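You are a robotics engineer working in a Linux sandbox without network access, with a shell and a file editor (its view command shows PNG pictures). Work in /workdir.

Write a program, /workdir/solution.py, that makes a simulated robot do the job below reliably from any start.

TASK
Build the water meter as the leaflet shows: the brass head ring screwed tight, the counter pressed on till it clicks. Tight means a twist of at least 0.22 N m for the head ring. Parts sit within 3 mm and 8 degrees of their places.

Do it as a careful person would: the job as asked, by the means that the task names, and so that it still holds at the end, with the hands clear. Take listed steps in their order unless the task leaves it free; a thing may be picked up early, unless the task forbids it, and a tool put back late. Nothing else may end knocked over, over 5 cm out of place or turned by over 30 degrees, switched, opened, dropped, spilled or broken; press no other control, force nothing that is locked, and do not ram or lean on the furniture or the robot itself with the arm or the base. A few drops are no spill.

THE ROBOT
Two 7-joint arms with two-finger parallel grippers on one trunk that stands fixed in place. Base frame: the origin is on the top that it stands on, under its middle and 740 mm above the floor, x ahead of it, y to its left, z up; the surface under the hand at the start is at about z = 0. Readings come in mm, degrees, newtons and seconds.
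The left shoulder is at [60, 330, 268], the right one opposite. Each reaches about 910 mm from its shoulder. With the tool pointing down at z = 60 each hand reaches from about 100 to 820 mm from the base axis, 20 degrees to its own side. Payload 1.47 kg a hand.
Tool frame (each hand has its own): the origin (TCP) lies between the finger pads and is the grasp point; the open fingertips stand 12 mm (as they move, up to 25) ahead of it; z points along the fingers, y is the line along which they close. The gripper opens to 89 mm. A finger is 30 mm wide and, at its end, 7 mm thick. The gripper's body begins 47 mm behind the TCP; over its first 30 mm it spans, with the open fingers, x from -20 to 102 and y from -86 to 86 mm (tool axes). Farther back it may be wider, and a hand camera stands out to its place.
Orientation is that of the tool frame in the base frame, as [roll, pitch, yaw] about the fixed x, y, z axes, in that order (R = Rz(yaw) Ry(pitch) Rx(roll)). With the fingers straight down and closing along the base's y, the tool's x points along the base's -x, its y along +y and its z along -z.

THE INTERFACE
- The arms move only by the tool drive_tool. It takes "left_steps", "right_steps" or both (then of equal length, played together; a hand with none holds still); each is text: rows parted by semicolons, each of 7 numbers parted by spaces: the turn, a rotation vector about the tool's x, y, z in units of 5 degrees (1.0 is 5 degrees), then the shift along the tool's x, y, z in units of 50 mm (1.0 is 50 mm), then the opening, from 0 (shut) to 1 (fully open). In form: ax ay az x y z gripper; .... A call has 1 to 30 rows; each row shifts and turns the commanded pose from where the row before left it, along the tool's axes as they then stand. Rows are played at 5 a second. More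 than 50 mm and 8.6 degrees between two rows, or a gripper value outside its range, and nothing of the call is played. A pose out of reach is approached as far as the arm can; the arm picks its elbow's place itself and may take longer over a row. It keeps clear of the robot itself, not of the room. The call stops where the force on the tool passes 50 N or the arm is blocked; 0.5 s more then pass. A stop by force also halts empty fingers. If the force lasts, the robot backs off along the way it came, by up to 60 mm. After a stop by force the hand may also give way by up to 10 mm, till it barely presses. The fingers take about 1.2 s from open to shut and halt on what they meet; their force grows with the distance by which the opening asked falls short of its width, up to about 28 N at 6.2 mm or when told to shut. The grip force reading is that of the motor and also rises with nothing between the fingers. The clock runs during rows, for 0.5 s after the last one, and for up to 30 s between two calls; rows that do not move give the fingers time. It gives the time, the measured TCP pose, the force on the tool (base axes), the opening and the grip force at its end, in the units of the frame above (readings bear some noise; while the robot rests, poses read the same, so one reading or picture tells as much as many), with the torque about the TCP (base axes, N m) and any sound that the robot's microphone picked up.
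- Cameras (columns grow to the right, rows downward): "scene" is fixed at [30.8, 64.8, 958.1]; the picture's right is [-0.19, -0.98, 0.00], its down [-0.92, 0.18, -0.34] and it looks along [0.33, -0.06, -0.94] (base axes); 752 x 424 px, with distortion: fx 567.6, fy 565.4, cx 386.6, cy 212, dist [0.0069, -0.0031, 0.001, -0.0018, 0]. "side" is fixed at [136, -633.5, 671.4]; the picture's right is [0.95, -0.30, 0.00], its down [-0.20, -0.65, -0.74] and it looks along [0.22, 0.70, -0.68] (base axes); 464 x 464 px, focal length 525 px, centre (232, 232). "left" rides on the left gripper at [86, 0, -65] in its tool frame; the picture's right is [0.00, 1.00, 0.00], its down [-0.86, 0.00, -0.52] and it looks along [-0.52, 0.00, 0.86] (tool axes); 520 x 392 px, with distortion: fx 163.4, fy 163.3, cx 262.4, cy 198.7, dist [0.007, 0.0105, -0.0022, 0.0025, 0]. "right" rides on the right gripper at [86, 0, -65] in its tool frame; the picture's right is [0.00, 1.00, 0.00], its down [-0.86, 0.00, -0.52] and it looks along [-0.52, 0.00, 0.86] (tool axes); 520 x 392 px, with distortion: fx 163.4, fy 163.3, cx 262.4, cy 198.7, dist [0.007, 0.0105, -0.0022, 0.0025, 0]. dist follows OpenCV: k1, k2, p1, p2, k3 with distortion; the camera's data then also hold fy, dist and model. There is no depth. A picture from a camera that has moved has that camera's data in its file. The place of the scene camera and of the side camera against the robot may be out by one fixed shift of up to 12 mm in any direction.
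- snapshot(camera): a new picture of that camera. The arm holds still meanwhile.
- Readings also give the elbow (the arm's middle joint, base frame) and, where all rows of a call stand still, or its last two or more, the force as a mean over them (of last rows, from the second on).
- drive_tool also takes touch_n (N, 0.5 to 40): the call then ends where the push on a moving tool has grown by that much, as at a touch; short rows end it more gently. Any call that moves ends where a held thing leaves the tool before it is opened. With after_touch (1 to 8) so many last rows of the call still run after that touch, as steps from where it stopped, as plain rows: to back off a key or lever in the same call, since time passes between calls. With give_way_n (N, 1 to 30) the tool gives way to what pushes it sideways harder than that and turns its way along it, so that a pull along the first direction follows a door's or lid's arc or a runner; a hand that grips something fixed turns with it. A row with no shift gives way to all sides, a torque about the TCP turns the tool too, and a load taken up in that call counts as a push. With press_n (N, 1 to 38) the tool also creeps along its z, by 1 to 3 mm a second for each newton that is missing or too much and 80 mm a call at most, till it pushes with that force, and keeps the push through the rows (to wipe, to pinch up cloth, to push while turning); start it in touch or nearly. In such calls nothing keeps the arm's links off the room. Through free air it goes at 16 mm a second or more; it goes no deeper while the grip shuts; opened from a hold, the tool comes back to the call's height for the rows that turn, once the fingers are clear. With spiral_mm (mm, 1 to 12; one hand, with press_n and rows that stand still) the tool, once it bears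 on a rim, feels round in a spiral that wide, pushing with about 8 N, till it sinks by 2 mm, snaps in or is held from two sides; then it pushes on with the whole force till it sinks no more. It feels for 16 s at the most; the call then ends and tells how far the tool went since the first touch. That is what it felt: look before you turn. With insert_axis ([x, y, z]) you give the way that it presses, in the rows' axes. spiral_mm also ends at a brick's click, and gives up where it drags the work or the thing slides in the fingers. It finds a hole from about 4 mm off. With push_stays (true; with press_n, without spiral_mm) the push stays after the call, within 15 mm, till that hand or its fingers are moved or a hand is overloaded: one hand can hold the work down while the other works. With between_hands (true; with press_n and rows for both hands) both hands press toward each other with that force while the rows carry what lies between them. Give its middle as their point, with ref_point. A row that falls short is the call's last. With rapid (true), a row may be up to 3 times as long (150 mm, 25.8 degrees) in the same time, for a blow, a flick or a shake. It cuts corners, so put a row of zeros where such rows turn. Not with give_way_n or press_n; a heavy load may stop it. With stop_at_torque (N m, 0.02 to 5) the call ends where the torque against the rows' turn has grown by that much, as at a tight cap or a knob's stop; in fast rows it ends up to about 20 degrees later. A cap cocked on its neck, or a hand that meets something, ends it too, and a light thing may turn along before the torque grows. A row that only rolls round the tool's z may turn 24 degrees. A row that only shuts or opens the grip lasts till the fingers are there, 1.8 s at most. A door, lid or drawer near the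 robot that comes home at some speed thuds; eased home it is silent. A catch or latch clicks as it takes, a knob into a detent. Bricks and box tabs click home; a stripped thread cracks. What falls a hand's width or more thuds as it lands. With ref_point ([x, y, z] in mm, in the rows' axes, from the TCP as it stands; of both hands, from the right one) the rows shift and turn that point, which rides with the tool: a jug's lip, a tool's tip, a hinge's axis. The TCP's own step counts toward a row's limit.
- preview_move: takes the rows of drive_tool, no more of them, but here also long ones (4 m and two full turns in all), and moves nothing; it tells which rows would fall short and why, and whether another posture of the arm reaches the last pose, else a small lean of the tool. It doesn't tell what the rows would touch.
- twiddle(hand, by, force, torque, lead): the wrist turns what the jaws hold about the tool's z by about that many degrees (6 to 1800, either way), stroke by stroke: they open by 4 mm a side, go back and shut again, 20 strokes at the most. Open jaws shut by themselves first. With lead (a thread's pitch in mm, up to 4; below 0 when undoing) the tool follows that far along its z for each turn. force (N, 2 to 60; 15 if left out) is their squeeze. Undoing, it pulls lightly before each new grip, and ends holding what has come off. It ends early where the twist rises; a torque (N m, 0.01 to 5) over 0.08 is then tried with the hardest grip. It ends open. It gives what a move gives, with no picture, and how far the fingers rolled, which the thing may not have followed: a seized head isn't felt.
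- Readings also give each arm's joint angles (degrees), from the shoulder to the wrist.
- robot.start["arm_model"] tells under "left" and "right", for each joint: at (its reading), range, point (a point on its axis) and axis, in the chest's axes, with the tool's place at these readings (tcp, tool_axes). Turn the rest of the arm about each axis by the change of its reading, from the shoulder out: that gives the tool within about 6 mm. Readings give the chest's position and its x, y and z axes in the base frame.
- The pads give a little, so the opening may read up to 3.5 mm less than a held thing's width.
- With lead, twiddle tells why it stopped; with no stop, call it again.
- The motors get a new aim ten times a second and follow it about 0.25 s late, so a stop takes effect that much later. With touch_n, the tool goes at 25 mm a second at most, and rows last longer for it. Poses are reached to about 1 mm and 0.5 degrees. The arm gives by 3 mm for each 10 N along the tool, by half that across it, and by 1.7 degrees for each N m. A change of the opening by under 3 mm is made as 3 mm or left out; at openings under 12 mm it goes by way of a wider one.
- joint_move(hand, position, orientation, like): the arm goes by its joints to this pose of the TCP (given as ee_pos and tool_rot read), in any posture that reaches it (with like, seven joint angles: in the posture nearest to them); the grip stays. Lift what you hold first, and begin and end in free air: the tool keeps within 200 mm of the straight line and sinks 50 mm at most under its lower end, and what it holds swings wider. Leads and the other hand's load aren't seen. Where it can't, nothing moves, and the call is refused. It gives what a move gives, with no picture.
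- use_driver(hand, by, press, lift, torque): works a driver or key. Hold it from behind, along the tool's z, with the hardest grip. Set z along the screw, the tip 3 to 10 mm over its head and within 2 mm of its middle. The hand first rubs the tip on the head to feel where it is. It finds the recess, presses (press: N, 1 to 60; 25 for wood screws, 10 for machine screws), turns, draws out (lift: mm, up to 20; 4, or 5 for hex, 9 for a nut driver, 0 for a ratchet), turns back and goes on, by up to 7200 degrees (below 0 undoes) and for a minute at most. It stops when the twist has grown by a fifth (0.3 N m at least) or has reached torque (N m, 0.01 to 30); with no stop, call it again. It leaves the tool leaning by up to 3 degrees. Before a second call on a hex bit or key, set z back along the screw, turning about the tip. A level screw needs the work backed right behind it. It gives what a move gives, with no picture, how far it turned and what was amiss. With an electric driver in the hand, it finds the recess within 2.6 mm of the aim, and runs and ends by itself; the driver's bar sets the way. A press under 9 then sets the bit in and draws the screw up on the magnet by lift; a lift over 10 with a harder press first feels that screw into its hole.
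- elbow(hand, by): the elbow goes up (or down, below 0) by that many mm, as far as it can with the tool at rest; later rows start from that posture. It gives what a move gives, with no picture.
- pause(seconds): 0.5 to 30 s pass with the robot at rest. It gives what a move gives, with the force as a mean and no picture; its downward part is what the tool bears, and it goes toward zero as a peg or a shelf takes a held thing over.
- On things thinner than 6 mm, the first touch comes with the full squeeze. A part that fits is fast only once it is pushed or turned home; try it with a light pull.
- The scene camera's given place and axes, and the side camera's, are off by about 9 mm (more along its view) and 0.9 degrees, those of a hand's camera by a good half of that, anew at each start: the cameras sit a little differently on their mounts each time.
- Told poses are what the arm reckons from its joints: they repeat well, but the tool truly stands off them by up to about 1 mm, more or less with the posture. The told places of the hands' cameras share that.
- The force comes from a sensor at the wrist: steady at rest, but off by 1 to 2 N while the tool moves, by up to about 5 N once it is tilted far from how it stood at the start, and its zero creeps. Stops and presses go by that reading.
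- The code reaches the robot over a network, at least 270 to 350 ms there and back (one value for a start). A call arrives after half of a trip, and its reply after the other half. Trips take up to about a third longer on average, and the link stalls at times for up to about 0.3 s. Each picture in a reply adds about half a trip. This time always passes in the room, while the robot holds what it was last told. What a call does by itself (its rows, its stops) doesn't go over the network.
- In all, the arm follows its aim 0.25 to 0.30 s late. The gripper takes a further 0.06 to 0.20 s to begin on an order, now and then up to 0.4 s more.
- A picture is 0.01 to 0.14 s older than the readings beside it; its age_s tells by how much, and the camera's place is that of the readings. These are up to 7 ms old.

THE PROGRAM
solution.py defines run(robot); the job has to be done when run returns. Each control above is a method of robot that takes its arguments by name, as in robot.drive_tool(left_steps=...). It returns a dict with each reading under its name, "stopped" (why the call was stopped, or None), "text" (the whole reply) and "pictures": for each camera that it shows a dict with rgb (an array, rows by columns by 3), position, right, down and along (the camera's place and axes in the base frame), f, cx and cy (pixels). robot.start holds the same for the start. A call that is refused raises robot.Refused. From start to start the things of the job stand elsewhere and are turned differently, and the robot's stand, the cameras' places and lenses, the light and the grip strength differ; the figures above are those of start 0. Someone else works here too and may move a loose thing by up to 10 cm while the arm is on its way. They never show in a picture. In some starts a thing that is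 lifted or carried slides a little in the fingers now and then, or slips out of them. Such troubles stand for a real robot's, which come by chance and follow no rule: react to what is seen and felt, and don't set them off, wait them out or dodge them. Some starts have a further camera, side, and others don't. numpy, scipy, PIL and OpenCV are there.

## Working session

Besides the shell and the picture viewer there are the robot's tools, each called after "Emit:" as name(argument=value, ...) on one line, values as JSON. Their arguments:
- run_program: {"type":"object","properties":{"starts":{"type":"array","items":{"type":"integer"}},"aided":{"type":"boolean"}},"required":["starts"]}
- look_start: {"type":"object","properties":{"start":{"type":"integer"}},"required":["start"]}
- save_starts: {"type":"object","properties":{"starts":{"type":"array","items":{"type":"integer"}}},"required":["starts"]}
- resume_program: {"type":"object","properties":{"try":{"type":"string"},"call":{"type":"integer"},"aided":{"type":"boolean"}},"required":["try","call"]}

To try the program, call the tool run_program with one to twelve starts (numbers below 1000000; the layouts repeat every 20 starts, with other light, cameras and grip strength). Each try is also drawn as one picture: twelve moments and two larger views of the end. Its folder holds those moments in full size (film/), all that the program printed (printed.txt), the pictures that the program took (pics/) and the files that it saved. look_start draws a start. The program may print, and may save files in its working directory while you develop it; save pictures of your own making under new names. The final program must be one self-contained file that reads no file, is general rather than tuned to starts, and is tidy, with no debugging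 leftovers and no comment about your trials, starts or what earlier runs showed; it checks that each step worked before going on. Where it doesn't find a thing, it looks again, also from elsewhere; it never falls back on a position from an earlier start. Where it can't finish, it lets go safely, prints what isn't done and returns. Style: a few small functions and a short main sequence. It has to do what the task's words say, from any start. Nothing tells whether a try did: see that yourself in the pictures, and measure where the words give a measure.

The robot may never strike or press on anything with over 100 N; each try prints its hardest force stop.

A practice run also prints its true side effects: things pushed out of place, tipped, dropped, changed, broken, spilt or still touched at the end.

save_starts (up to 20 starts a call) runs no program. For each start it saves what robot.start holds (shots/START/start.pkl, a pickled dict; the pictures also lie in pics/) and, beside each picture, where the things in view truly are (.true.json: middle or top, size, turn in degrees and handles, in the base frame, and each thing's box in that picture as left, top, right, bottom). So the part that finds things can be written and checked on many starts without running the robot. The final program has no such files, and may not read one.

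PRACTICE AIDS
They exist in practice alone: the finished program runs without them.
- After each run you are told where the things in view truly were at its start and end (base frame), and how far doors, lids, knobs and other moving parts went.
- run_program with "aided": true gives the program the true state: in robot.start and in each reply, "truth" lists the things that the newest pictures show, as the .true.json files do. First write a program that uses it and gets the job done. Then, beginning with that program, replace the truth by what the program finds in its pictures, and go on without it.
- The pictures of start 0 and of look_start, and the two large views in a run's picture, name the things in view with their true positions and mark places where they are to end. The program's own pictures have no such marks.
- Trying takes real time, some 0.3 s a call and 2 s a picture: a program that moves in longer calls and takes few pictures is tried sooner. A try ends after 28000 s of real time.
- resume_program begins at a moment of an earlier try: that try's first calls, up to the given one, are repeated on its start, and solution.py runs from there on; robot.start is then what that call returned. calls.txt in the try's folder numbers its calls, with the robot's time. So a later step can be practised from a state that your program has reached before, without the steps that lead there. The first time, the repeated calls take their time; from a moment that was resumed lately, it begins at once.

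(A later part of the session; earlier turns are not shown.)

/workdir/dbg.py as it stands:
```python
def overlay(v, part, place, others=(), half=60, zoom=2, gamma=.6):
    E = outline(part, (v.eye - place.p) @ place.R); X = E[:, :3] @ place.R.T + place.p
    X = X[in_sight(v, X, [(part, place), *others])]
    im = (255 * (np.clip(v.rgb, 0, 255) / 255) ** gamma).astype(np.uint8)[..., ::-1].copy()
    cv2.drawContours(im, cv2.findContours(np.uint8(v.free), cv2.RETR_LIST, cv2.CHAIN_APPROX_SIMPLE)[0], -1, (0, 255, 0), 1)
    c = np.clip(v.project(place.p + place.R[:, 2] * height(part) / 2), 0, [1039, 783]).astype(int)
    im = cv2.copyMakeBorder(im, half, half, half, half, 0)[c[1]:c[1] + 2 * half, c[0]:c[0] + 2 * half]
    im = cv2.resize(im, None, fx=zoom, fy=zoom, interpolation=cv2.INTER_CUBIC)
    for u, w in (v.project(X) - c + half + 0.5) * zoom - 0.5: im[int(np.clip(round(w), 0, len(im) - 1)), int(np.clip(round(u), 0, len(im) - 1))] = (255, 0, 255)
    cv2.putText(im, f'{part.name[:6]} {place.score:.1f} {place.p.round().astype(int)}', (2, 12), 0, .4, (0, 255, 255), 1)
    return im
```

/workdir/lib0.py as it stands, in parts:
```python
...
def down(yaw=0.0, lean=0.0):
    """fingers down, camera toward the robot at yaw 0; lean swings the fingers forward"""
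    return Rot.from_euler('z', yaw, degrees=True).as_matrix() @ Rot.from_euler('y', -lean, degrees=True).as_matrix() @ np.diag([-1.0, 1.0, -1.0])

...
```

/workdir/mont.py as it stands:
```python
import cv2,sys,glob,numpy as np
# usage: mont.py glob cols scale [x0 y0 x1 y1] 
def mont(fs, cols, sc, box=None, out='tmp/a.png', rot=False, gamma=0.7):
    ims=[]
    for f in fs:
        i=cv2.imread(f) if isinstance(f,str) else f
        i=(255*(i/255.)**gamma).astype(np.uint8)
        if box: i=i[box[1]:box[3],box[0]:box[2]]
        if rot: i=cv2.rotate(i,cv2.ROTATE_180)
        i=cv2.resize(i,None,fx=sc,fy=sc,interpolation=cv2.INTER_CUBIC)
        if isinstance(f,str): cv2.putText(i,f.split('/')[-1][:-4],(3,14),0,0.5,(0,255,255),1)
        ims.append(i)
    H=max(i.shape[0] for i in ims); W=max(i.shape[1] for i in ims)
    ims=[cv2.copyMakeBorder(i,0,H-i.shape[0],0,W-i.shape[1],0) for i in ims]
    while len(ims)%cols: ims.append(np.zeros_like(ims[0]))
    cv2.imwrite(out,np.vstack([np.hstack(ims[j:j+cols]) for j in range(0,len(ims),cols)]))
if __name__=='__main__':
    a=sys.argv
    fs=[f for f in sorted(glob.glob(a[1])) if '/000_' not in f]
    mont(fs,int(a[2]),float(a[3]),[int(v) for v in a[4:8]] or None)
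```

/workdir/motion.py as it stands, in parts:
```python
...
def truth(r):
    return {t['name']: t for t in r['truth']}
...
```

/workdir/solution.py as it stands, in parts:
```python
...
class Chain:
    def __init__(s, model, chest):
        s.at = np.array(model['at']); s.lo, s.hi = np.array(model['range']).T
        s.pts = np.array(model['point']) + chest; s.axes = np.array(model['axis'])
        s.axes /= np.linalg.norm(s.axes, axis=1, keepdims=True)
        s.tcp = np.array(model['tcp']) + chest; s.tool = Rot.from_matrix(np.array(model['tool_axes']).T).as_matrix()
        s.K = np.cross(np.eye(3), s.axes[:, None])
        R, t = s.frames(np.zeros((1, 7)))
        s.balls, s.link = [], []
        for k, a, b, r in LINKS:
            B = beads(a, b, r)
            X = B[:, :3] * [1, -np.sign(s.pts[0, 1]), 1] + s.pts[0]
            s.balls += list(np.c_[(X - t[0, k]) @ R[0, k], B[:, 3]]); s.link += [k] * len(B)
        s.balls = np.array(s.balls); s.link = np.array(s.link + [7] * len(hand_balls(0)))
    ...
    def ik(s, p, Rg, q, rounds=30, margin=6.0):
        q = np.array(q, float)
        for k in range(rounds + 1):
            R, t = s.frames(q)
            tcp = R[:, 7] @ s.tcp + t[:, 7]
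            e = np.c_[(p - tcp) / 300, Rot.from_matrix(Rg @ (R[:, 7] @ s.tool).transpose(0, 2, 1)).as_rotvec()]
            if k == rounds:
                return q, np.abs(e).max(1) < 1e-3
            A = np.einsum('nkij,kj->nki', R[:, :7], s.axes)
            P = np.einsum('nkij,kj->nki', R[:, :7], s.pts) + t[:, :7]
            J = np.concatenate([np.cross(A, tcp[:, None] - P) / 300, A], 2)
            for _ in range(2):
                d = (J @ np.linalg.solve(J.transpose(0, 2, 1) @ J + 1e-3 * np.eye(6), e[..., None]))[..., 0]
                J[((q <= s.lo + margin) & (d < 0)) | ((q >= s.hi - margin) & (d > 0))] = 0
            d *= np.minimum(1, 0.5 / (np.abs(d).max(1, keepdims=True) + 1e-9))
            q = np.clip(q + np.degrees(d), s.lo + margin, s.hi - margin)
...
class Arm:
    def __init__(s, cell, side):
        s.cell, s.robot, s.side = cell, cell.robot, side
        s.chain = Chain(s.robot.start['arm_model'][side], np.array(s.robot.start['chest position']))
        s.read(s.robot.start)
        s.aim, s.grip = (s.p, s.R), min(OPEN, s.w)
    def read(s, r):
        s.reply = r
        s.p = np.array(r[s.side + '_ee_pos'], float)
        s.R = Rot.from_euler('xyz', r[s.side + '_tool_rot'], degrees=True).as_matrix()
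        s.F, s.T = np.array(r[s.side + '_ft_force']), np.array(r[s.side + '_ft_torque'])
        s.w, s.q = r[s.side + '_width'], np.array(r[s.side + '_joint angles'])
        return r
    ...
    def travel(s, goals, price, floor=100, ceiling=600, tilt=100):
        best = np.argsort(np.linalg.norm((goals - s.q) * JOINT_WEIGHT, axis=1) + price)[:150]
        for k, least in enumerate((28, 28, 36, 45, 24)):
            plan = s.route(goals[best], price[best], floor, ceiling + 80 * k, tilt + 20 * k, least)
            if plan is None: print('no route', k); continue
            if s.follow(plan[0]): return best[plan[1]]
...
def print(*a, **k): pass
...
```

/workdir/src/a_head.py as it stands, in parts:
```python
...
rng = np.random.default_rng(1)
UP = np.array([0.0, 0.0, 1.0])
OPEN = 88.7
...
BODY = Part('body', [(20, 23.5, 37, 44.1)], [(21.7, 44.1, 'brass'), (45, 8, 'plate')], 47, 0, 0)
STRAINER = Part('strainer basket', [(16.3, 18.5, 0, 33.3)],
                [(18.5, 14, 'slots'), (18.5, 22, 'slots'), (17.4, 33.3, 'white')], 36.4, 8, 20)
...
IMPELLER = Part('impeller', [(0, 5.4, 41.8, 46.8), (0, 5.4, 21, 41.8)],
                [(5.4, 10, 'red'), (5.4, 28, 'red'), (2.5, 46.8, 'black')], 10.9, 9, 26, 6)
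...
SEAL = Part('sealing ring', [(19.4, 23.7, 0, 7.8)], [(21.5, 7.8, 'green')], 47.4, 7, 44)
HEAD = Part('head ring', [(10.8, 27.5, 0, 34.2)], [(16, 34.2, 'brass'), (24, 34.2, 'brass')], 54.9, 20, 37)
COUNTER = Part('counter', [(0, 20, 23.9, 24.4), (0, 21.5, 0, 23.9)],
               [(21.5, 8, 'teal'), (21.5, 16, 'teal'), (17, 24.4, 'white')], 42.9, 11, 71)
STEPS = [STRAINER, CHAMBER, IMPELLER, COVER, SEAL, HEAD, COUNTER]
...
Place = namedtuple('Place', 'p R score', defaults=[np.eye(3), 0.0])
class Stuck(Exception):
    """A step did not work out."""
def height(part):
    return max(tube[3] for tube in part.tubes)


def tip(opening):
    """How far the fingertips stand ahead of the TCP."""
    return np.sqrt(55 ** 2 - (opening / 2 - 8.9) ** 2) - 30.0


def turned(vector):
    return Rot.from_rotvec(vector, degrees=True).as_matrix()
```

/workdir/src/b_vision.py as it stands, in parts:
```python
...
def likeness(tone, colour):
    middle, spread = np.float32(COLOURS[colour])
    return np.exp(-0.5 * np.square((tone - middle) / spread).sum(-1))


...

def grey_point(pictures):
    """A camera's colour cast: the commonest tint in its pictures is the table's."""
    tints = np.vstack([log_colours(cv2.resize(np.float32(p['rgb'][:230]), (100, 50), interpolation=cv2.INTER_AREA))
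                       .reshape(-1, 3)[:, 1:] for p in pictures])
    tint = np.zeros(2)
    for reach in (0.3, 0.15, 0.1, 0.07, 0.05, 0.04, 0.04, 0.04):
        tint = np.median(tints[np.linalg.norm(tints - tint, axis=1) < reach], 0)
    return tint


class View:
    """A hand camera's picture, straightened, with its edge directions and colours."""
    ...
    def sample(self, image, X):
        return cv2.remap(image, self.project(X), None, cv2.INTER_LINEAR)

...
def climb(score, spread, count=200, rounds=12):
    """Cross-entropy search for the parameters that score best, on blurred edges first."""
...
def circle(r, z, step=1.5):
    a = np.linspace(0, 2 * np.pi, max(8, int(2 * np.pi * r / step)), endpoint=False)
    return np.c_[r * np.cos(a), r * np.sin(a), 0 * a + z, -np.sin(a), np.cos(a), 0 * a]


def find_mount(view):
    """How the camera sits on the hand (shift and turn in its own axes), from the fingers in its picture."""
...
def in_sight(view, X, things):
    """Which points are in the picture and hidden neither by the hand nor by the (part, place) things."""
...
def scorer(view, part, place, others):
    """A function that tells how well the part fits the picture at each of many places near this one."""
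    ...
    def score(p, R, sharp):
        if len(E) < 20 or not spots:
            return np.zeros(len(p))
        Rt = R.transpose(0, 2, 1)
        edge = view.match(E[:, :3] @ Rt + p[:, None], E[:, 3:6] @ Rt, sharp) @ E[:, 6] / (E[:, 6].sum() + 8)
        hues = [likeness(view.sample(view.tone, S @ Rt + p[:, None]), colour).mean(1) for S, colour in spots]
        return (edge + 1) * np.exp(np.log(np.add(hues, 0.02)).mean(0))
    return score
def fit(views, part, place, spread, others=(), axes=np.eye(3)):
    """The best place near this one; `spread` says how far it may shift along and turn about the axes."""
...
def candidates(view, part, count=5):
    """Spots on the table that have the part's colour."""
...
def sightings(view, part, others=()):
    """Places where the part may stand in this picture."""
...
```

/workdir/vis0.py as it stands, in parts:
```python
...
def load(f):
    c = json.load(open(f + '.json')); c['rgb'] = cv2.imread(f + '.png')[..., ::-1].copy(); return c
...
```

```bash
cd /workdir && cat > src/c_arm.py <<'E'

# ---------------------------------------------------------------- moving

# Capsules (link, from, to, radius) round an arm whose joints stand at zero, from its shoulder, and round the trunk.
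LINKS = [
    (0, (0, 0, -240), (0, 0, -120), 48), (1, (0, -10, -90), (0, -15, 0), 46),
    (2, (0, 20, 0), (0, 88, 0), 46), (2, (0, 88, 0), (0, 88, 130), 44), (2, (0, 88, 130), (0, 0, 135), 46),
    (2, (0, 0, 135), (0, 0, 200), 48), (3, (0, 0, 200), (52, 35, 293), 48), (3, (52, 35, 293), (52, -70, 293), 48),
    (4, (52, -70, 293), (-25, -65, 360), 46), (4, (-25, -65, 360), (-25, 0, 380), 44),
    (4, (-25, 0, 380), (-25, 0, 490), 42), (5, (-25, 0, 490), (-25, -65, 570), 34),
    (5, (-25, -65, 570), (-25, -60, 635), 36), (6, (-25, -60, 635), (-25, 20, 635), 42),
    (6, (-25, 20, 635), (-101, 0, 625), 42), (6, (-101, 0, 625), (-101, 0, 750), 42)]
TRUNK = [((0, 0, 10), (0, 0, 60), 47), ((62, 0, 95), (-70, 0, 95), 30), ((-5, 0, 110), (-195, 0, 700), 16),
         ((-140, -40, 770), (-140, 40, 770), 90), ((-10, 330, 25), (-20, 330, 25), 28), ((-10, -330, 25), (-20, -330, 25), 28)]
JOINT_WEIGHT = np.array([1.0, 1.0, 0.8, 0.8, 0.5, 0.5, 0.3])
YAWS = np.arange(-180, 180, 10.0)


def beads(a, b, radius):
    count = int(np.ceil(np.linalg.norm(np.subtract(a, b)) / radius)) + 1
    return np.c_[np.linspace(a, b, count), np.full(count, radius)]


def hand_balls(opening):
    y = opening / 2
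    half = np.array([(0, y + 5, 10, 12), (0, y + 12, -18, 17), (0, y + 24, -50, 19), (0, 24, -92, 38)])
    return np.vstack([half, half * [1, -1, 1, 1], (92, 0, -72, 26), (60, 0, -100, 14)])


def facing(yaw, lean=0.0):
    """Tool axes with the fingers down, leaning about the line along which they close."""
    return Rot.from_euler('yz', np.stack(np.broadcast_arrays(180.0 - lean, yaw), -1), degrees=True).as_matrix()


def gaps(A, ra, B, rb):
    """The least distance between two sets of balls, for each posture."""
    squares = (A * A).sum(-1)[..., None] + (B * B).sum(-1)[..., None, :] - 2 * A @ np.swapaxes(B, -1, -2)
    return (np.sqrt(np.maximum(squares, 0)) - ra[:, None] - rb).min((1, 2))


class Chain:
    """Kinematics and rough shape of an arm, for many postures at once."""

    def __init__(self, model, chest):
        self.at, (self.low, self.high) = np.array(model['at']), np.array(model['range']).T
        self.points, self.tcp = np.add(model['point'], chest), np.add(model['tcp'], chest)
        self.axes = model['axis'] / np.linalg.norm(model['axis'], axis=1, keepdims=True)
        self.tool = Rot.from_matrix(np.transpose(model['tool_axes'])).as_matrix()
        (R,), (t,) = self.frames(np.zeros((1, 7)))
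        balls = [(k, ball) for k, *capsule in LINKS for ball in beads(*capsule)]
        mirror = [1, -np.sign(self.points[0, 1]), 1]
        self.balls = np.array([[*(ball[:3] * mirror + self.points[0] - t[k]) @ R[k], ball[3]] for k, ball in balls])
        self.link = np.array([k for k, _ in balls] + [7] * len(hand_balls(0)))

    def frames(self, q):
        R, t = np.tile(np.eye(3), (len(q), 8, 1, 1)), np.zeros((len(q), 8, 3))
        angle, K = np.radians(q - self.at)[..., None, None], np.cross(np.eye(3), self.axes[:, None])
        turn = np.eye(3) + np.sin(angle) * K + (1 - np.cos(angle)) * (K @ K)
        for i in range(7):
            R[:, i + 1] = R[:, i] @ turn[:, i]
            t[:, i + 1] = t[:, i] + (R[:, i] - R[:, i + 1]) @ self.points[i]
        return R, t

    def forward(self, q):
        R, t = self.frames(np.atleast_2d(q))
        return R[:, 7] @ self.tcp + t[:, 7], R[:, 7] @ self.tool

    def inverse(self, p, axes, q, rounds=30):
        """Postures near q that reach the poses, and which of them do."""
        low, high = self.low + 9, self.high - 9
        for k in range(rounds + 1):
            R, t = self.frames(q)
            tcp = R[:, 7] @ self.tcp + t[:, 7]
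            error = np.c_[(p - tcp) / 300, Rot.from_matrix(axes @ (R[:, 7] @ self.tool).transpose(0, 2, 1)).as_rotvec()]
            if k == rounds:
                return q, np.abs(error).max(1) < 1e-3
            A = np.einsum('nkij,kj->nki', R[:, :7], self.axes)
            P = np.einsum('nkij,kj->nki', R[:, :7], self.points) + t[:, :7]
            J = np.concatenate([np.cross(A, tcp[:, None] - P) / 300, A], 2)
            for _ in range(2):
                step = (J @ np.linalg.solve(J.transpose(0, 2, 1) @ J + 1e-3 * np.eye(6), error[..., None]))[..., 0]
                J[((q <= low) & (step < 0)) | ((q >= high) & (step > 0))] = 0
            step *= np.minimum(1, 0.5 / (np.abs(step).max(1, keepdims=True) + 1e-9))
            q = np.clip(q + np.degrees(step), low, high)

    def shape(self, q, opening):
        R, t = self.frames(np.atleast_2d(q))
        hand = hand_balls(opening)
        balls = np.r_[self.balls, np.c_[hand[:, :3] @ self.tool.T + self.tcp, hand[:, 3]]]
        return np.einsum('nkij,kj->nki', R[:, self.link], balls[:, :3]) + t[:, self.link], balls[:, 3]


class Arm:
    def __init__(self, cell, side):
        self.cell, self.robot, self.side = cell, cell.robot, side
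        self.chain = Chain(self.robot.start['arm_model'][side], self.robot.start['chest position'])
        self.outward = np.sign(self.chain.points[0, 1])
        self.mount, self.tint, self.grip = np.zeros(6), (0, 0), OPEN
        self.read(self.robot.start)
        self.aim = self.p, self.R

    def read(self, reply):
        self.reply, self.width = reply, reply[self.side + '_width']
        self.p, self.q = np.array(reply[self.side + '_ee_pos']), np.array(reply[self.side + '_joint angles'])
        self.R = Rot.from_euler('xyz', reply[self.side + '_tool_rot'], degrees=True).as_matrix()
        note_reply(self)  #DBG

    def drive(self, rows, **options):
        """Plays rows of turn and shift at the present grip; tells why they were stopped."""
        for i in range(0, len(rows), 30):
            text = '; '.join(' '.join(f'{v:.5f}' for v in (*row, self.grip / OPEN)) for row in rows[i:i + 30])
            self.read(self.robot.drive_tool(**{self.side + '_steps': text}, **options))
            if self.reply['stopped']:
                self.aim = self.p, self.R
                return self.reply['stopped']

    def go(self, p, R=None, step=25.0, **options):
        """Moves in a straight line; tells whether the tool got there."""
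        (start, axes), R = self.aim, self.aim[1] if R is None else R
        turn = Rot.from_matrix(axes.T @ R).as_rotvec(degrees=True)
        n = int(np.ceil(max(1, np.linalg.norm(p - start) / step, np.linalg.norm(turn) / 6)))
        rows = [[*turn / n / 5, *(p - start) @ axes @ turned(turn * i / n) / n / 50] for i in range(n)]
        there = not self.drive(rows, **options) and np.linalg.norm(self.p - p) < 3
        self.aim = (p, R) if there else (self.p, self.R)
        return there

    def shift(self, by, **options):
        return self.go(self.aim[0] + by, **options)

    def rise(self, level):
        if self.aim[0][2] < level:
            self.shift(UP * (level - self.aim[0][2]), step=15)

    def set_grip(self, opening):
        self.grip = min(opening, OPEN)
        self.drive([[0] * 6])

    def picture(self):
        self.read(self.robot.pause(seconds=0.5))
        reply = self.robot.snapshot(camera=self.side)
        note_truth(reply)  #DBG
        return reply['pictures'][self.side]

    def look(self):
        picture = self.picture()
        note_picture(self, picture)  #DBG
        return View(picture, self.width, self.mount, self.tint)

    def room(self, q):
        """How far each posture keeps from the robot itself, the table, the leaflet and the things on the table."""
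        other, cell = self.cell.other(self), self.cell
        (Y,), ry = other.chain.shape(other.q, other.width)
        (X, r), k = self.chain.shape(q, self.width), self.chain.link
        pairs = [(k >= 5, k <= 2), (k == 7, (k == 3) | (k == 4)), ((k == 3) | (k == 4), k == 0)]
        bulk, things = (k > 1) & (r > 18), cell.obstacles()
        return np.min([*[gaps(X[:, a], r[a], X[:, b], r[b]) for a, b in pairs],
                       gaps(X[:, k > 1], r[k > 1], np.r_[cell.trunk[:, :3], Y], np.r_[cell.trunk[:, 3], ry]),
                       gaps(X[:, bulk], r[bulk], things[:, :3], things[:, 3]) + 22,
                       (X[..., 2] - r)[:, bulk].min(1) + 10,
                       ((cell.front - X[..., 0] + 0.58 * np.minimum(X[..., 2], 330)) * 0.86 - r).min(1) + 20,
                       (700 - np.abs(X[..., 1]) - r).min(1)], 0)

    def postures(self, path, R, least=27):
        """Postures at the start of any of the tool paths (n, stops, 3) from which it can be followed with room to spare.
        Gives them with the number of their path and a price that grows as the room shrinks."""
        k = np.repeat(np.arange(len(R)), max(30, 200 // len(R)))
        q = rng.uniform(self.chain.low, self.chain.high, (len(k), 7))
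        q[::4] = self.q + rng.normal(0, 20, q[::4].shape)
        room = np.full(len(k), 45.0)
        for stop in reversed(range(path.shape[1])):
            if len(k):
                q, reached = self.chain.inverse(path[k, stop], R[k], q)
                room = np.minimum(room, self.room(q)) * reached
                q, k, room = q[room > least], k[room > least], room[room > least]
        return q, k, -10 * room

    def route(self, goals, price, floor, ceiling, tilt, least):
        """The cheapest clear way to one of the goal postures, on a roadmap that is checked only where it is used."""
        def clear(q):
            p, R = self.chain.forward(q)
            return (self.room(q) > least) & (p[:, 2] > floor) & (p[:, 2] < ceiling) & (-R[:, 2, 2] > np.cos(np.radians(tilt)))
        n, least = 900, min(least, self.room(self.q[None])[0] - 3)
        mix = rng.uniform(0, 1, (n, 1))
        seeds = self.q * mix + goals[rng.integers(len(goals), size=n)] * (1 - mix) + rng.normal(0, 60, (n, 7)) * rng.random((n, 1))
        p, R = self.chain.forward(seeds)
        p[:, 2] = rng.uniform(floor + 20, min(ceiling - 20, floor + 200), n)
        yaw = np.degrees(np.arctan2(R[:, 1, 1], R[:, 0, 1])) - 90
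        q, reached = self.chain.inverse(p, facing(yaw, rng.uniform(-10, 20, n)), seeds, 15)
        nodes, ends = np.r_[self.q[None], goals, q[reached & clear(q)]], slice(1, len(goals) + 1)
        D = cdist(nodes * JOINT_WEIGHT, nodes * JOINT_WEIGHT)
        cost = np.where(D <= np.sort(D, 1)[:, min(20, len(D) - 1), None], 15 + D + D * D / 400, 0)
        cost[0, ends], checked = 15 + D[0, ends], set()
        for _ in range(400):
            total, before = dijkstra(csr_matrix(cost), directed=False, indices=0, return_predecessors=True)
            way = [1 + np.argmin(total[ends] + price)]
            if np.isinf(total[way[0]]):
                return None
            while way[0]:
                way.insert(0, before[way[0]])
            for a, b in set(zip(way, way[1:])) - checked:
                if clear(np.linspace(nodes[a], nodes[b], int(D[a, b] / 3) + 3)[1:-1]).all():
                    checked.add((a, b))
                else:
                    cost[a, b] = cost[b, a] = 0
            if set(zip(way, way[1:])) <= checked:
                return nodes[way], way[-1] - 1

    def follow(self, way):
        for a, b in zip(way, way[1:]):
            for q in np.linspace(a, b, int(np.abs((b - a) * JOINT_WEIGHT).max() / 45) + 2)[1:]:
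                (p,), (R,) = self.chain.forward(q)
                try:
                    self.read(self.robot.joint_move(
                        hand=self.side, position=p.tolist(), like=q.tolist(),
                        orientation=Rot.from_matrix(R).as_euler('xyz', degrees=True).tolist()))
                except self.robot.Refused as refusal:
                    log('refused', refusal, q.round(), self.room(q[None]))  #DBG
                    return False
                self.aim = (self.p, self.R) if self.reply['stopped'] else (p, R)
                if self.reply['stopped']:
                    return False
        return True

    def travel(self, goals, price, floor=125, tilt=80):
        """Goes to one of the goal postures with the TCP above the floor; gives its number."""
        if not len(goals):
            raise Stuck('a place is out of reach')
        self.rise(floor + 5)
        best = np.argsort(np.linalg.norm((goals - self.q) * JOINT_WEIGHT, axis=1) + price)[:150]
        floor = min(floor, self.p[2] - 3, self.chain.forward(goals[best])[0][:, 2].min() - 3)
        for k, least in enumerate((26, 28, 36, 45, 24, 30)):
            plan = self.route(goals[best], price[best], floor, max(floor + 140, self.p[2] + 40) + 90 * k, tilt + 15 * k, least)
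            if plan is None: log('no route', k)  #DBG
            if plan and self.follow(plan[0]):
                return best[plan[1]]
        raise Stuck('the arm finds no way')

    def visit(self, p, yaws=YAWS, leans=(0, 12, 24), **options):
        """Brings the fingers to point at p from there, at any of the yaws."""
        for lean in leans:
            R = facing(np.array(yaws, float), lean)
            q, _, price = self.postures((p - R[:, :, 2] * [p[2], p[2], 0])[:, None], R)
            if len(q):
                break
        self.travel(q, price, **options)

E
cat > src/d_task.py <<'E'

# ---------------------------------------------------------------- the job

SURVEY = [(300, 320, 180), (300, 80, 90), (220, 150, 180), (260, 430, 180)]
SURE = 0.9


class Cell:
    """The robot and what it knows of the table."""

    def __init__(self, robot):
        self.robot, self.trunk = robot, np.vstack([beads(*capsule) for capsule in TRUNK])
        self.arms = [Arm(self, 'left'), Arm(self, 'right')]
        self.front, self.built, self.places, self.views = 410, [BODY], {}, []

    def other(self, arm):
        return self.arms[arm is self.arms[0]]

    def stack(self, centre=None):
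        """The parts that are built in, with their places."""
        centre = self.places[BODY.name].p if centre is None else centre
        return [(part, Place(centre + UP * part.seat)) for part in self.built]

    def top(self):
        return max(part.seat + height(part) for part in self.built)

    def obstacles(self):
        balls = [(0, 0, 0, 1)] + [(*place.p[:2], 25, 30) for place in self.places.values()]
        return np.array(balls + [(*place.p[:2], self.top() - 20, 30) for name, place in self.places.items() if name == BODY.name])

    def free_arm(self, p):
        """The arm on that side of the body, with the other one out of its way."""
        arm = self.arms[int(p[1] < (self.places[BODY.name].p[1] if BODY.name in self.places else 0))]
        park(self.other(arm))
        return arm


def park(arm):
    spot = np.array([290, 490 * arm.outward, 270])
    if np.linalg.norm(arm.p - spot) > 20:
        arm.visit(spot, [90, 135, 180, 225, 270])


def survey(cell, nudge=0):
    """Looks over the whole table with both hands, and sets their cameras' mounts from the fingers."""
    cell.views = []
    for arm in cell.arms:
        park(cell.other(arm))
        arm.set_grip(OPEN)
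        pictures = []
        for x, y, yaw in SURVEY:
            arm.visit(np.array([x, y * arm.outward, 200]), [yaw * arm.outward + nudge + d for d in (-10, 0, 10)])
            pictures.append(arm.picture())
        arm.mount = np.median([find_mount(View(picture, arm.width)) for picture in pictures], 0)
        arm.tint = grey_point(pictures)
        cell.views += [View(picture, arm.width, arm.mount, arm.tint) for picture in pictures]
        log('mount', arm.side, arm.mount, arm.tint)  #DBG


def best(places):
    return max(places, key=lambda place: place.score, default=Place(np.zeros(3)))


def set_up(cell):
    for arm in cell.arms:
        arm.go(np.array([min(arm.p[0], 380), arm.p[1], max(arm.p[2], 280)]))
    survey(cell)
    for part in [BODY] + STEPS:
        cell.places[part.name] = best([place for view in cell.views for place in sightings(view, part)])
        compare('survey', part, cell.places[part.name])  #DBG
    body = cell.places[BODY.name]
    cell.places[BODY.name] = body._replace(p=body.p * [1, 1, 0])
    cell.front = max(body.p[0] + 135, *[place.p[0] + 35 for place in cell.places.values()])


def find(cell, part):
    """Brings a hand over the loose part; gives that arm, its view and the part's place."""
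    for attempt in range(3):
        guesses = [cell.places[part.name]] if attempt == 0 else []
        if attempt:
            survey(cell, 35 * (attempt - 1))
            guesses = sorted((place for view in cell.views for place in sightings(view, part)), key=lambda g: -g.score)[:3]
        for guess in guesses:
            arm = cell.free_arm(guess.p)
            arm.visit(guess.p * [1, 1, 0] + UP * 135)
            view = arm.look()
            place = best(sightings(view, part, cell.stack()))
            compare('find', part, place, [view])  #DBG
            if place.score > SURE:
                cell.places[part.name] = place
                return arm, view, place
    raise Stuck(f'the {part.name} is not to be found')


def clutter(view, part, place, opening):
    """For each yaw, how much the picture shows (a rim, a neighbour) where the fingers would come down."""
    y = opening / 2 + np.array([-1, 2, 5, 8, 11])
    feet = np.array([(x, side * v, 0) for side in (1, -1) for v in y for x in np.arange(-18, 19, 3)])
    X = feet @ facing(YAWS).transpose(0, 2, 1) + place.p + UP * max(6, height(part) - part.depth)
    return np.linalg.norm(view.sample(view.edges[0], X), axis=-1).mean(1)


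def grip_point(part, place, R):
    """Where the TCP has to be, at these tool axes, for the shut fingers to lie on the part."""
    shut = 22 if part is SEAL else part.width
    dip = 15 * np.abs(R[..., 2, :1]) * (1 if part is SEAL else 0.5)
    return place.p + place.R[:, 2] * (height(part) - part.depth) + UP * dip - R[..., 2] * tip(shut)


def approach(cell, arm, view, part, place):
    """Chooses how to take the part and goes to a pose above and beside it; gives the tool's axes."""
    opening = part.width + (9 if part is SEAL else 16)
    arm.set_grip(opening)
    crowded = clutter(view, part, place, opening)
    aside = np.array([250, 150 * arm.outward, 0]) - place.p * [1, 1, 0] + 0.1
    aside *= 55 / np.linalg.norm(aside)
    options = []
    for lean in (0, 6, -6, 12, -12, 18, -18, 25):
        R = facing(YAWS, lean)
        p = grip_point(part, place, R)
        q, k, price = arm.postures(np.stack([p + aside + UP * 62, p + UP * 50, p], 1), R)
        options.append((q, R[k], price + 1500 * crowded[k] + 25 * abs(lean)))
        if len(k) and crowded[k].min() < crowded.min() + 0.05:
            break
    q, R, price = map(np.concatenate, zip(*options))
    chosen = arm.travel(q, price, floor=115)
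    log('approach', arm.side, 'lean', lean, 'clutter', crowded.min(), crowded.max(), 'price', price[chosen], R[chosen][:, 2], 'room', arm.room(arm.q[None]))  #DBG
    return R[chosen]


def measure(views, part, place, others):
    """The place of a loose part from two pictures; it is taken to be level unless a tilt fits clearly better."""
    level = fit(views, part, Place(place.p), [3, 3, 4, 0, 0], others)
    tilted = fit(views, part, level, [1.5, 1.5, 1.5, 6, 6], others)
    compare('level', part, level, views); compare('tilted', part, tilted)  #DBG
    return tilted if tilted.score > 1.15 * level.score else level


def pick(cell, part):
    """Takes the part; gives the arm and the part's place in the tool's frame."""
    arm, view, place = find(cell, part)
    R = approach(cell, arm, view, part, place)
    views = [arm.look()]
    arm.go(grip_point(part, place, R) + UP * 50, R)
    views.append(arm.look())
    place = measure(views, part, place, cell.stack())
    if min(fit([view], part, place, [0.7, 0.7, 0, 0, 0], cell.stack()).score for view in views) < SURE:
        raise Stuck(f'the {part.name} has moved')
    goal = grip_point(part, place, R) + arm.aim[0] - views[1].tcp
    arm.go(goal + UP * 35)
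    if not arm.go(goal, step=4, touch_n=4):
        raise Stuck(f'the fingers met something on the way to the {part.name}')
    view = arm.look()
    there = fit([view], part, place, [2, 2, 0, 0, 0], cell.stack())
    compare('between', part, there, [view])  #DBG
    if there.score < SURE or np.linalg.norm(there.p - place.p) > 4:
        raise Stuck(f'the {part.name} has moved')
    arm.set_grip(0)
    arm.set_grip(0)
    held = Place((there.p - view.tcp) @ view.tool * [1, 0, 1], view.tool.T @ there.R)
    del cell.places[part.name]
    arm.shift(UP * (max(cell.top(), 55) + 15 - place.p[2]), step=10)
    return arm, held


def in_hand(arm, view, part, held):
    """Checks that the part is still held, and follows it if it has slid; gives its place in the tool's frame."""
    if part is SEAL:
        if not 12 < arm.width < 35:
            raise Stuck(f'the {part.name} slipped out')
        return held
    if abs(arm.width - part.width) > 4.5:
        raise Stuck(f'the {part.name} slipped out')
    before = Place(view.tcp + view.tool @ held.p, view.tool @ held.R)
    same = fit([view], part, before, [0.7, 0.4, 0, 0, 0], axes=view.tool)
    slid = fit([view], part, before, [3, 0.4, 3, 0, 7], axes=view.tool)
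    compare('same', part, same, [view]); compare('slid', part, slid, [view])  #DBG
    now = slid if slid.score > 1.15 * same.score else same
    return Place((now.p - view.tcp) @ view.tool, view.tool.T @ now.R, now.score)


def stack_centre(cell, view):
    """Where the axis of what is built so far stands."""
    def refine(centre, reach):
        stack = cell.stack(centre)
        scores = [(scorer(view, part, place, stack[:i] + stack[i + 1:]), place) for i, (part, place) in enumerate(stack)
                  if part in cell.built[-3:] and part is not IMPELLER]
        step, score = climb(lambda d, sharp: np.mean([s(place.p + d, np.tile(place.R, (len(d), 1, 1)), sharp)
                                                      for s, place in scores], 0), [reach, reach, 0])
        return Place(centre + step, score=score)
    centre = refine(cell.places[BODY.name].p, 3)
    compare('stack', BODY, centre, [view], cell)  #DBG
    cell.places[BODY.name] = centre
    return centre.p


def insert(cell, arm, part, held):
    """Carries the part over the stack, lines it up by sight and lowers it till it touches."""
    lean = np.degrees(np.arctan2(-held.R[0, 2], -held.R[2, 2]))
    R = facing(YAWS, lean)
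    over = cell.places[BODY.name].p + UP * (cell.top() + 15) - R @ held.p
    path = np.stack([over - R[:, :, 0] * [40, 40, 0], over, over - UP * (cell.top() + 15 - part.seat)], 1)
    q, k, price = arm.postures(path, R)
    arm.travel(q, price, floor=over[0, 2] - 8, tilt=35)
    view = arm.look()
    held = in_hand(arm, view, part, held)
    foot = view.tcp + view.tool @ held.p
    arm.shift(stack_centre(cell, view) + UP * (cell.top() + 5) - foot)
    view = arm.look()
    in_hand(arm, view, part, held)
    foot = view.tcp + view.tool @ held.p
    goal = cell.top() if part is SEAL else part.seat
    arm.shift(UP * (goal - 2 - foot[2]), step=2, touch_n=1.5 if part is SEAL else 4)
    reached = (arm.p + arm.R @ held.p)[2]
    log('inserted', part.name, 'foot', reached.round(1), 'seat', goal)  #DBG
    return reached


def release(cell, arm, part):
    arm.set_grip(part.width + 12)
    arm.rise(cell.top() + 70)


def tighten(cell, arm):
    R = facing(YAWS)
    p = cell.places[BODY.name].p + UP * (HEAD.seat + height(HEAD) - 17 - tip(HEAD.width))
    q, k, price = arm.postures(np.tile([p + UP * 50, p], (len(R), 1, 1)), R)
    k = k[arm.travel(q, price + np.abs(q[:, 6]), floor=110)]
    view = arm.look()
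    ring = fit([view], HEAD, Place(cell.places[BODY.name].p + UP * 41), [2, 2, 0, 0, 0])
    compare('ring', HEAD, ring, [view])  #DBG
    arm.shift(ring.p * [1, 1, 0] + UP * p[2] - view.tcp, step=4, touch_n=4)
    arm.read(cell.robot.twiddle(hand=arm.side, by=1500, force=20, torque=0.35, lead=1.25))
    arm.aim = arm.p, arm.R


def build(cell, part):
    arm, held = pick(cell, part)
    held = in_hand(arm, arm.look(), part, held)
    reached = insert(cell, arm, part, held)
    if part is COUNTER:
        arm.drive([[0] * 6] * 8, press_n=25)
        arm.shift(UP * 6)
    release(cell, arm, part)
    if part is HEAD:
        tighten(cell, arm)
        release(cell, arm, part)
    view = arm.look()
    seated = fit([view], part, Place(cell.places[BODY.name].p + UP * part.seat), [0.5, 0.5, 4, 0, 0], cell.stack())
    compare('seated', part, seated, [view])  #DBG
    cell.built.append(part)


def run(robot):
    cell = Cell(robot)
    set_up(cell)
    for part in STEPS:
        for attempt in range(3):
            try:
                build(cell, part)
                break
            except Stuck as trouble:
                log('STUCK', trouble)  #DBG
                return
    for arm in cell.arms:
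        park(arm)
E
cat > src/e_debug.py <<'E'
import pickle, time
np.set_printoptions(suppress=True, precision=2, linewidth=200)
TRUTH, SHOTS, CALLS = {}, [], [0]
def log(*a):
    with open('log.txt', 'a') as f: print(*a, file=f)
def note_reply(arm):
    r = arm.reply; CALLS[0] += 1
    ex = {k: r[k] for k in ('stopped', 'heard', 'fingers rolled', 'strokes') if r.get(k)}
    if ex: log('   *', r.get('clock'), arm.side, arm.p.round(1), 'w', arm.width, 'F', r[arm.side + '_ft_force'], str(ex)[:260])
def note_truth(reply):
    TRUTH.clear(); TRUTH.update({t['name']: t for t in reply.get('truth', [])})
def note_picture(arm, picture):
    SHOTS.append(dict(pic=picture, w=arm.width, mount=arm.mount, tint=arm.tint, truth=dict(TRUTH), side=arm.side, aim=arm.aim))
    pickle.dump(SHOTS[-1], open(f'v{len(SHOTS):03d}.pkl', 'wb')); SHOTS[-1] = None
def compare(tag, part, place, views=(), cell=None):
    t = TRUTH.get('water meter body' if part is BODY else part.name)
    mid = place.p + place.R[:, 2] * (22 if part is BODY else height(part) / 2)
    txt = f"err {(mid - t['centre']).round(1)} true tilt {t['tilt']}" if t else ''
    log(f'v{len(SHOTS):03d} {tag:8s}{part.name[:9]:10s} q {place.score:.2f} p {place.p.round(1)} tilt {np.degrees(np.arccos(min(1, place.R[2, 2]))):.1f}', txt)
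    for i, v in enumerate(views):
        cv2.imwrite(f'o{len(SHOTS):03d}_{tag}{i}.jpg', overlay(v, part, place, half=90, zoom=1.5))
E
cat > build.sh <<'E'
#!/bin/bash
# build.sh [final]
cd /workdir
if [ "$1" = final ]; then cat src/a_head.py src/b_vision.py src/c_arm.py src/d_task.py | grep -v '#DBG' > solution.py
else cat src/a_head.py src/b_vision.py src/c_arm.py src/d_task.py dbg.py src/e_debug.py $1 > solution.py; fi
python -m py_compile solution.py && wc -l solution.py
E
chmod +x build.sh; sed -i 's/return (edge + 1) \* np.exp/return (edge + (0.4 if sharp else 1)) * np.exp/' src/b_vision.py; ./build.sh
```

```text
805 solution.py
```

Emit:
run_program(starts=[11], aided=true)

```text
start 11: the program ran to its end; ended at 184 s after 113 calls; force stops 0; side effects: none; picture: runs/028_start11/film.png
truly, at the start (base frame, mm): water meter body middle [290.0, 9.0, 22.0], turned -165.0 degrees; strainer basket middle [250.0, 194.0, 22.0], turned 69.0 degrees; measuring chamber middle [345.0, 324.0, 26.0], turned -100.0 degrees; impeller middle [204.0, 234.0, 29.0], turned -10.0 degrees; chamber cover middle [329.0, 180.0, 18.0], turned -94.0 degrees; sealing ring middle [240.0, -321.0, 9.0], turned -76.0 degrees; head ring middle [385.0, -365.0, 22.0], turned 18.0 degrees; counter middle [363.0, -234.0, 17.0], turned -63.0 degrees; water meter leaflet middle [579.0, 24.0, 133.0], turned -90.0 degrees; meter insert tray middle [293.0, 238.0, 6.0], turned -94.0 degrees; meter head tray middle [302.0, -296.0, 6.0], turned -78.0 degrees
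truly, at the end (base frame, mm): water meter body middle [290.0, 9.0, 22.0], turned -165.0 degrees; strainer basket middle [250.0, 194.0, 22.0], turned 69.0 degrees; measuring chamber middle [345.0, 324.0, 26.0], turned -100.0 degrees; impeller middle [204.0, 234.0, 29.0], turned -10.0 degrees; chamber cover middle [329.0, 180.0, 18.0], turned -94.0 degrees; sealing ring middle [240.0, -321.0, 9.0], turned -76.0 degrees; head ring middle [385.0, -365.0, 22.0], turned 18.0 degrees; counter middle [363.0, -234.0, 17.0], turned -63.0 degrees; meter head tray middle [302.0, -296.0, 6.0], turned -78.0 degrees; water meter leaflet middle [579.0, 24.0, 133.0], turned -90.0 degrees; meter insert tray middle [293.0, 238.0, 6.0], turned -94.0 degrees
```

```bash
cd /workdir && cat runs/028_start11/log.txt; ls runs/028_start11
```

```text
mount left [ 2.87  0.91 10.75 -0.39  0.02 -0.18] [ 0.1  -0.06]
mount right [-0.54 -7.    8.82  0.06 -0.26 -0.24] [ 0.04 -0.02]
v000 survey  body       q 1.33 p [288.7   8.3   3. ] tilt 0.0 err [-1.3 -0.7  3. ] true tilt 0
v000 survey  strainer   q 1.27 p [248.7 197.2   3. ] tilt 0.0 err [-1.3  3.2 -2.4] true tilt 0
v000 survey  measuring  q 1.81 p [344.3 330.5   3. ] tilt 0.0 err [-0.7  6.5 -2.4] true tilt 0
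v000 survey  impeller   q 1.24 p [203.5 231.1   3. ] tilt 0.0 err [-0.5 -2.9 -2.6] true tilt 0
v000 survey  chamber c  q 2.30 p [329.1 181.2   3. ] tilt 0.0 err [ 0.1  1.2 -2.2] true tilt 0
v000 survey  sealing r  q 1.60 p [ 238.7 -323.3    3. ] tilt 0.0 err [-1.3 -2.3 -2.1] true tilt 0
v000 survey  head ring  q 2.56 p [ 383.4 -364.9    3. ] tilt 0.0 err [-1.6  0.1 -1.9] true tilt 0
v000 survey  counter    q 2.38 p [ 361.  -231.3    3. ] tilt 0.0 err [-2.   2.7 -1.8] true tilt 0
v001 find    strainer   q 0.28 p [113.9 294.    3. ] tilt 0.0 err [-136.1  100.    -2.4] true tilt 0
mount left [ 2.8   0.91 10.74 -0.4   0.04 -0.16] [ 0.1  -0.06]
mount right [-0.5  -7.02  8.82  0.03 -0.27 -0.24] [ 0.04 -0.01]
v002 find    strainer   q 0.30 p [111.5 338.1   3. ] tilt 0.0 err [-138.5  144.1   -2.4] true tilt 0
v003 find    strainer   q 0.32 p [111.5 329.8   3. ] tilt 0.0 err [-138.5  135.8   -2.4] true tilt 0
v004 find    strainer   q 0.40 p [ -90.4 -421.6    3. ] tilt 0.0 err [-340.4 -615.6   -2.4] true tilt 0
mount left [ 2.89  0.9  10.75 -0.41 -0.   -0.19] [ 0.1  -0.06]
mount right [-0.45 -6.83  8.78  0.16 -0.32 -0.23] [ 0.04 -0.01]
v005 find    strainer   q 0.29 p [115.7 294.8   3. ] tilt 0.0 err [-134.3  100.8   -2.4] true tilt 0
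v006 find    strainer   q 0.35 p [ 105.1 -294.7    3. ] tilt 0.0 err [-144.9 -488.7   -2.4] true tilt 0
v007 find    strainer   q 0.30 p [  97.8 -297.9    3. ] tilt 0.0 err [-152.2 -491.9   -2.4] true tilt 0
STUCK the strainer basket is not to be found
calls.txt
film
film.png
log.txt
o001_find0.jpg
o002_find0.jpg
o003_find0.jpg
o004_find0.jpg
o005_find0.jpg
o006_find0.jpg
o007_find0.jpg
pics
printed.txt
solution.py
v001.pkl
v002.pkl
v003.pkl
v004.pkl
v005.pkl
v006.pkl
v007.pkl
```

```bash
cd /workdir && cat > lab.py <<'E'
import pickle,time,sys,glob
exec(''.join(open(f).read() for f in ('src/a_head.py','src/b_vision.py','src/c_arm.py','src/d_task.py','dbg.py')))
from mont import mont
np.set_printoptions(suppress=True,precision=2,linewidth=200)
def shot(run,n):
    d=pickle.load(open(glob.glob(f'runs/{run}*/v{n:03d}.pkl')[0],'rb')); v=View(d['pic'],d['w'],d['mount'],d['tint']); v.truth=d['truth']; return v
def true(v,part):
    t=v.truth['water meter body' if part is BODY else part.name]; return Place(np.array([*t['centre'][:2],t['foot_top_z'][0]],float))
def bgr(v): return np.uint8(np.clip(v.rgb,0,255))[...,::-1].copy()
E
python - <<'E'
exec(open('lab.py').read())
v=shot('028',1); print(v.tcp, candidates(v,STRAINER))
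f=fit([v],STRAINER,true(v,STRAINER),[2,2,0,0,0]); print(f)
for r,z,c in STRAINER.colours:
    X=circle(r,z,4)[:,:3]+f.p; X=X[in_sight(v,X,[(STRAINER,f)])]; t=v.sample(v.tone,X[None])[0]; print(t.mean(0),t.std(0),likeness(t,c).mean())
mont([bgr(v)[:600],overlay(v,STRAINER,f,zoom=4)],2,1)
E
```

```text
[249.21 197.16 134.84] [array([114., 309.,   3.]), array([-6., 51.,  3.]), array([-33., 672.,   3.])]
Place(p=array([249.92, 194.17,   5.  ]), R=array([[1., 0., 0.],
       [0., 1., 0.],
       [0., 0., 1.]]), score=np.float64(1.684811416918598))
[-0.19  0.04 -0.09 -2.09] [0.19 0.01 0.03 0.2 ] 0.6723426
[-0.17  0.04 -0.08 -1.98] [0.21 0.03 0.02 0.15] 0.6698466
[ 0.29  0.01 -0.02 -2.  ] [0.08 0.02 0.02 0.25] 0.8913474
```

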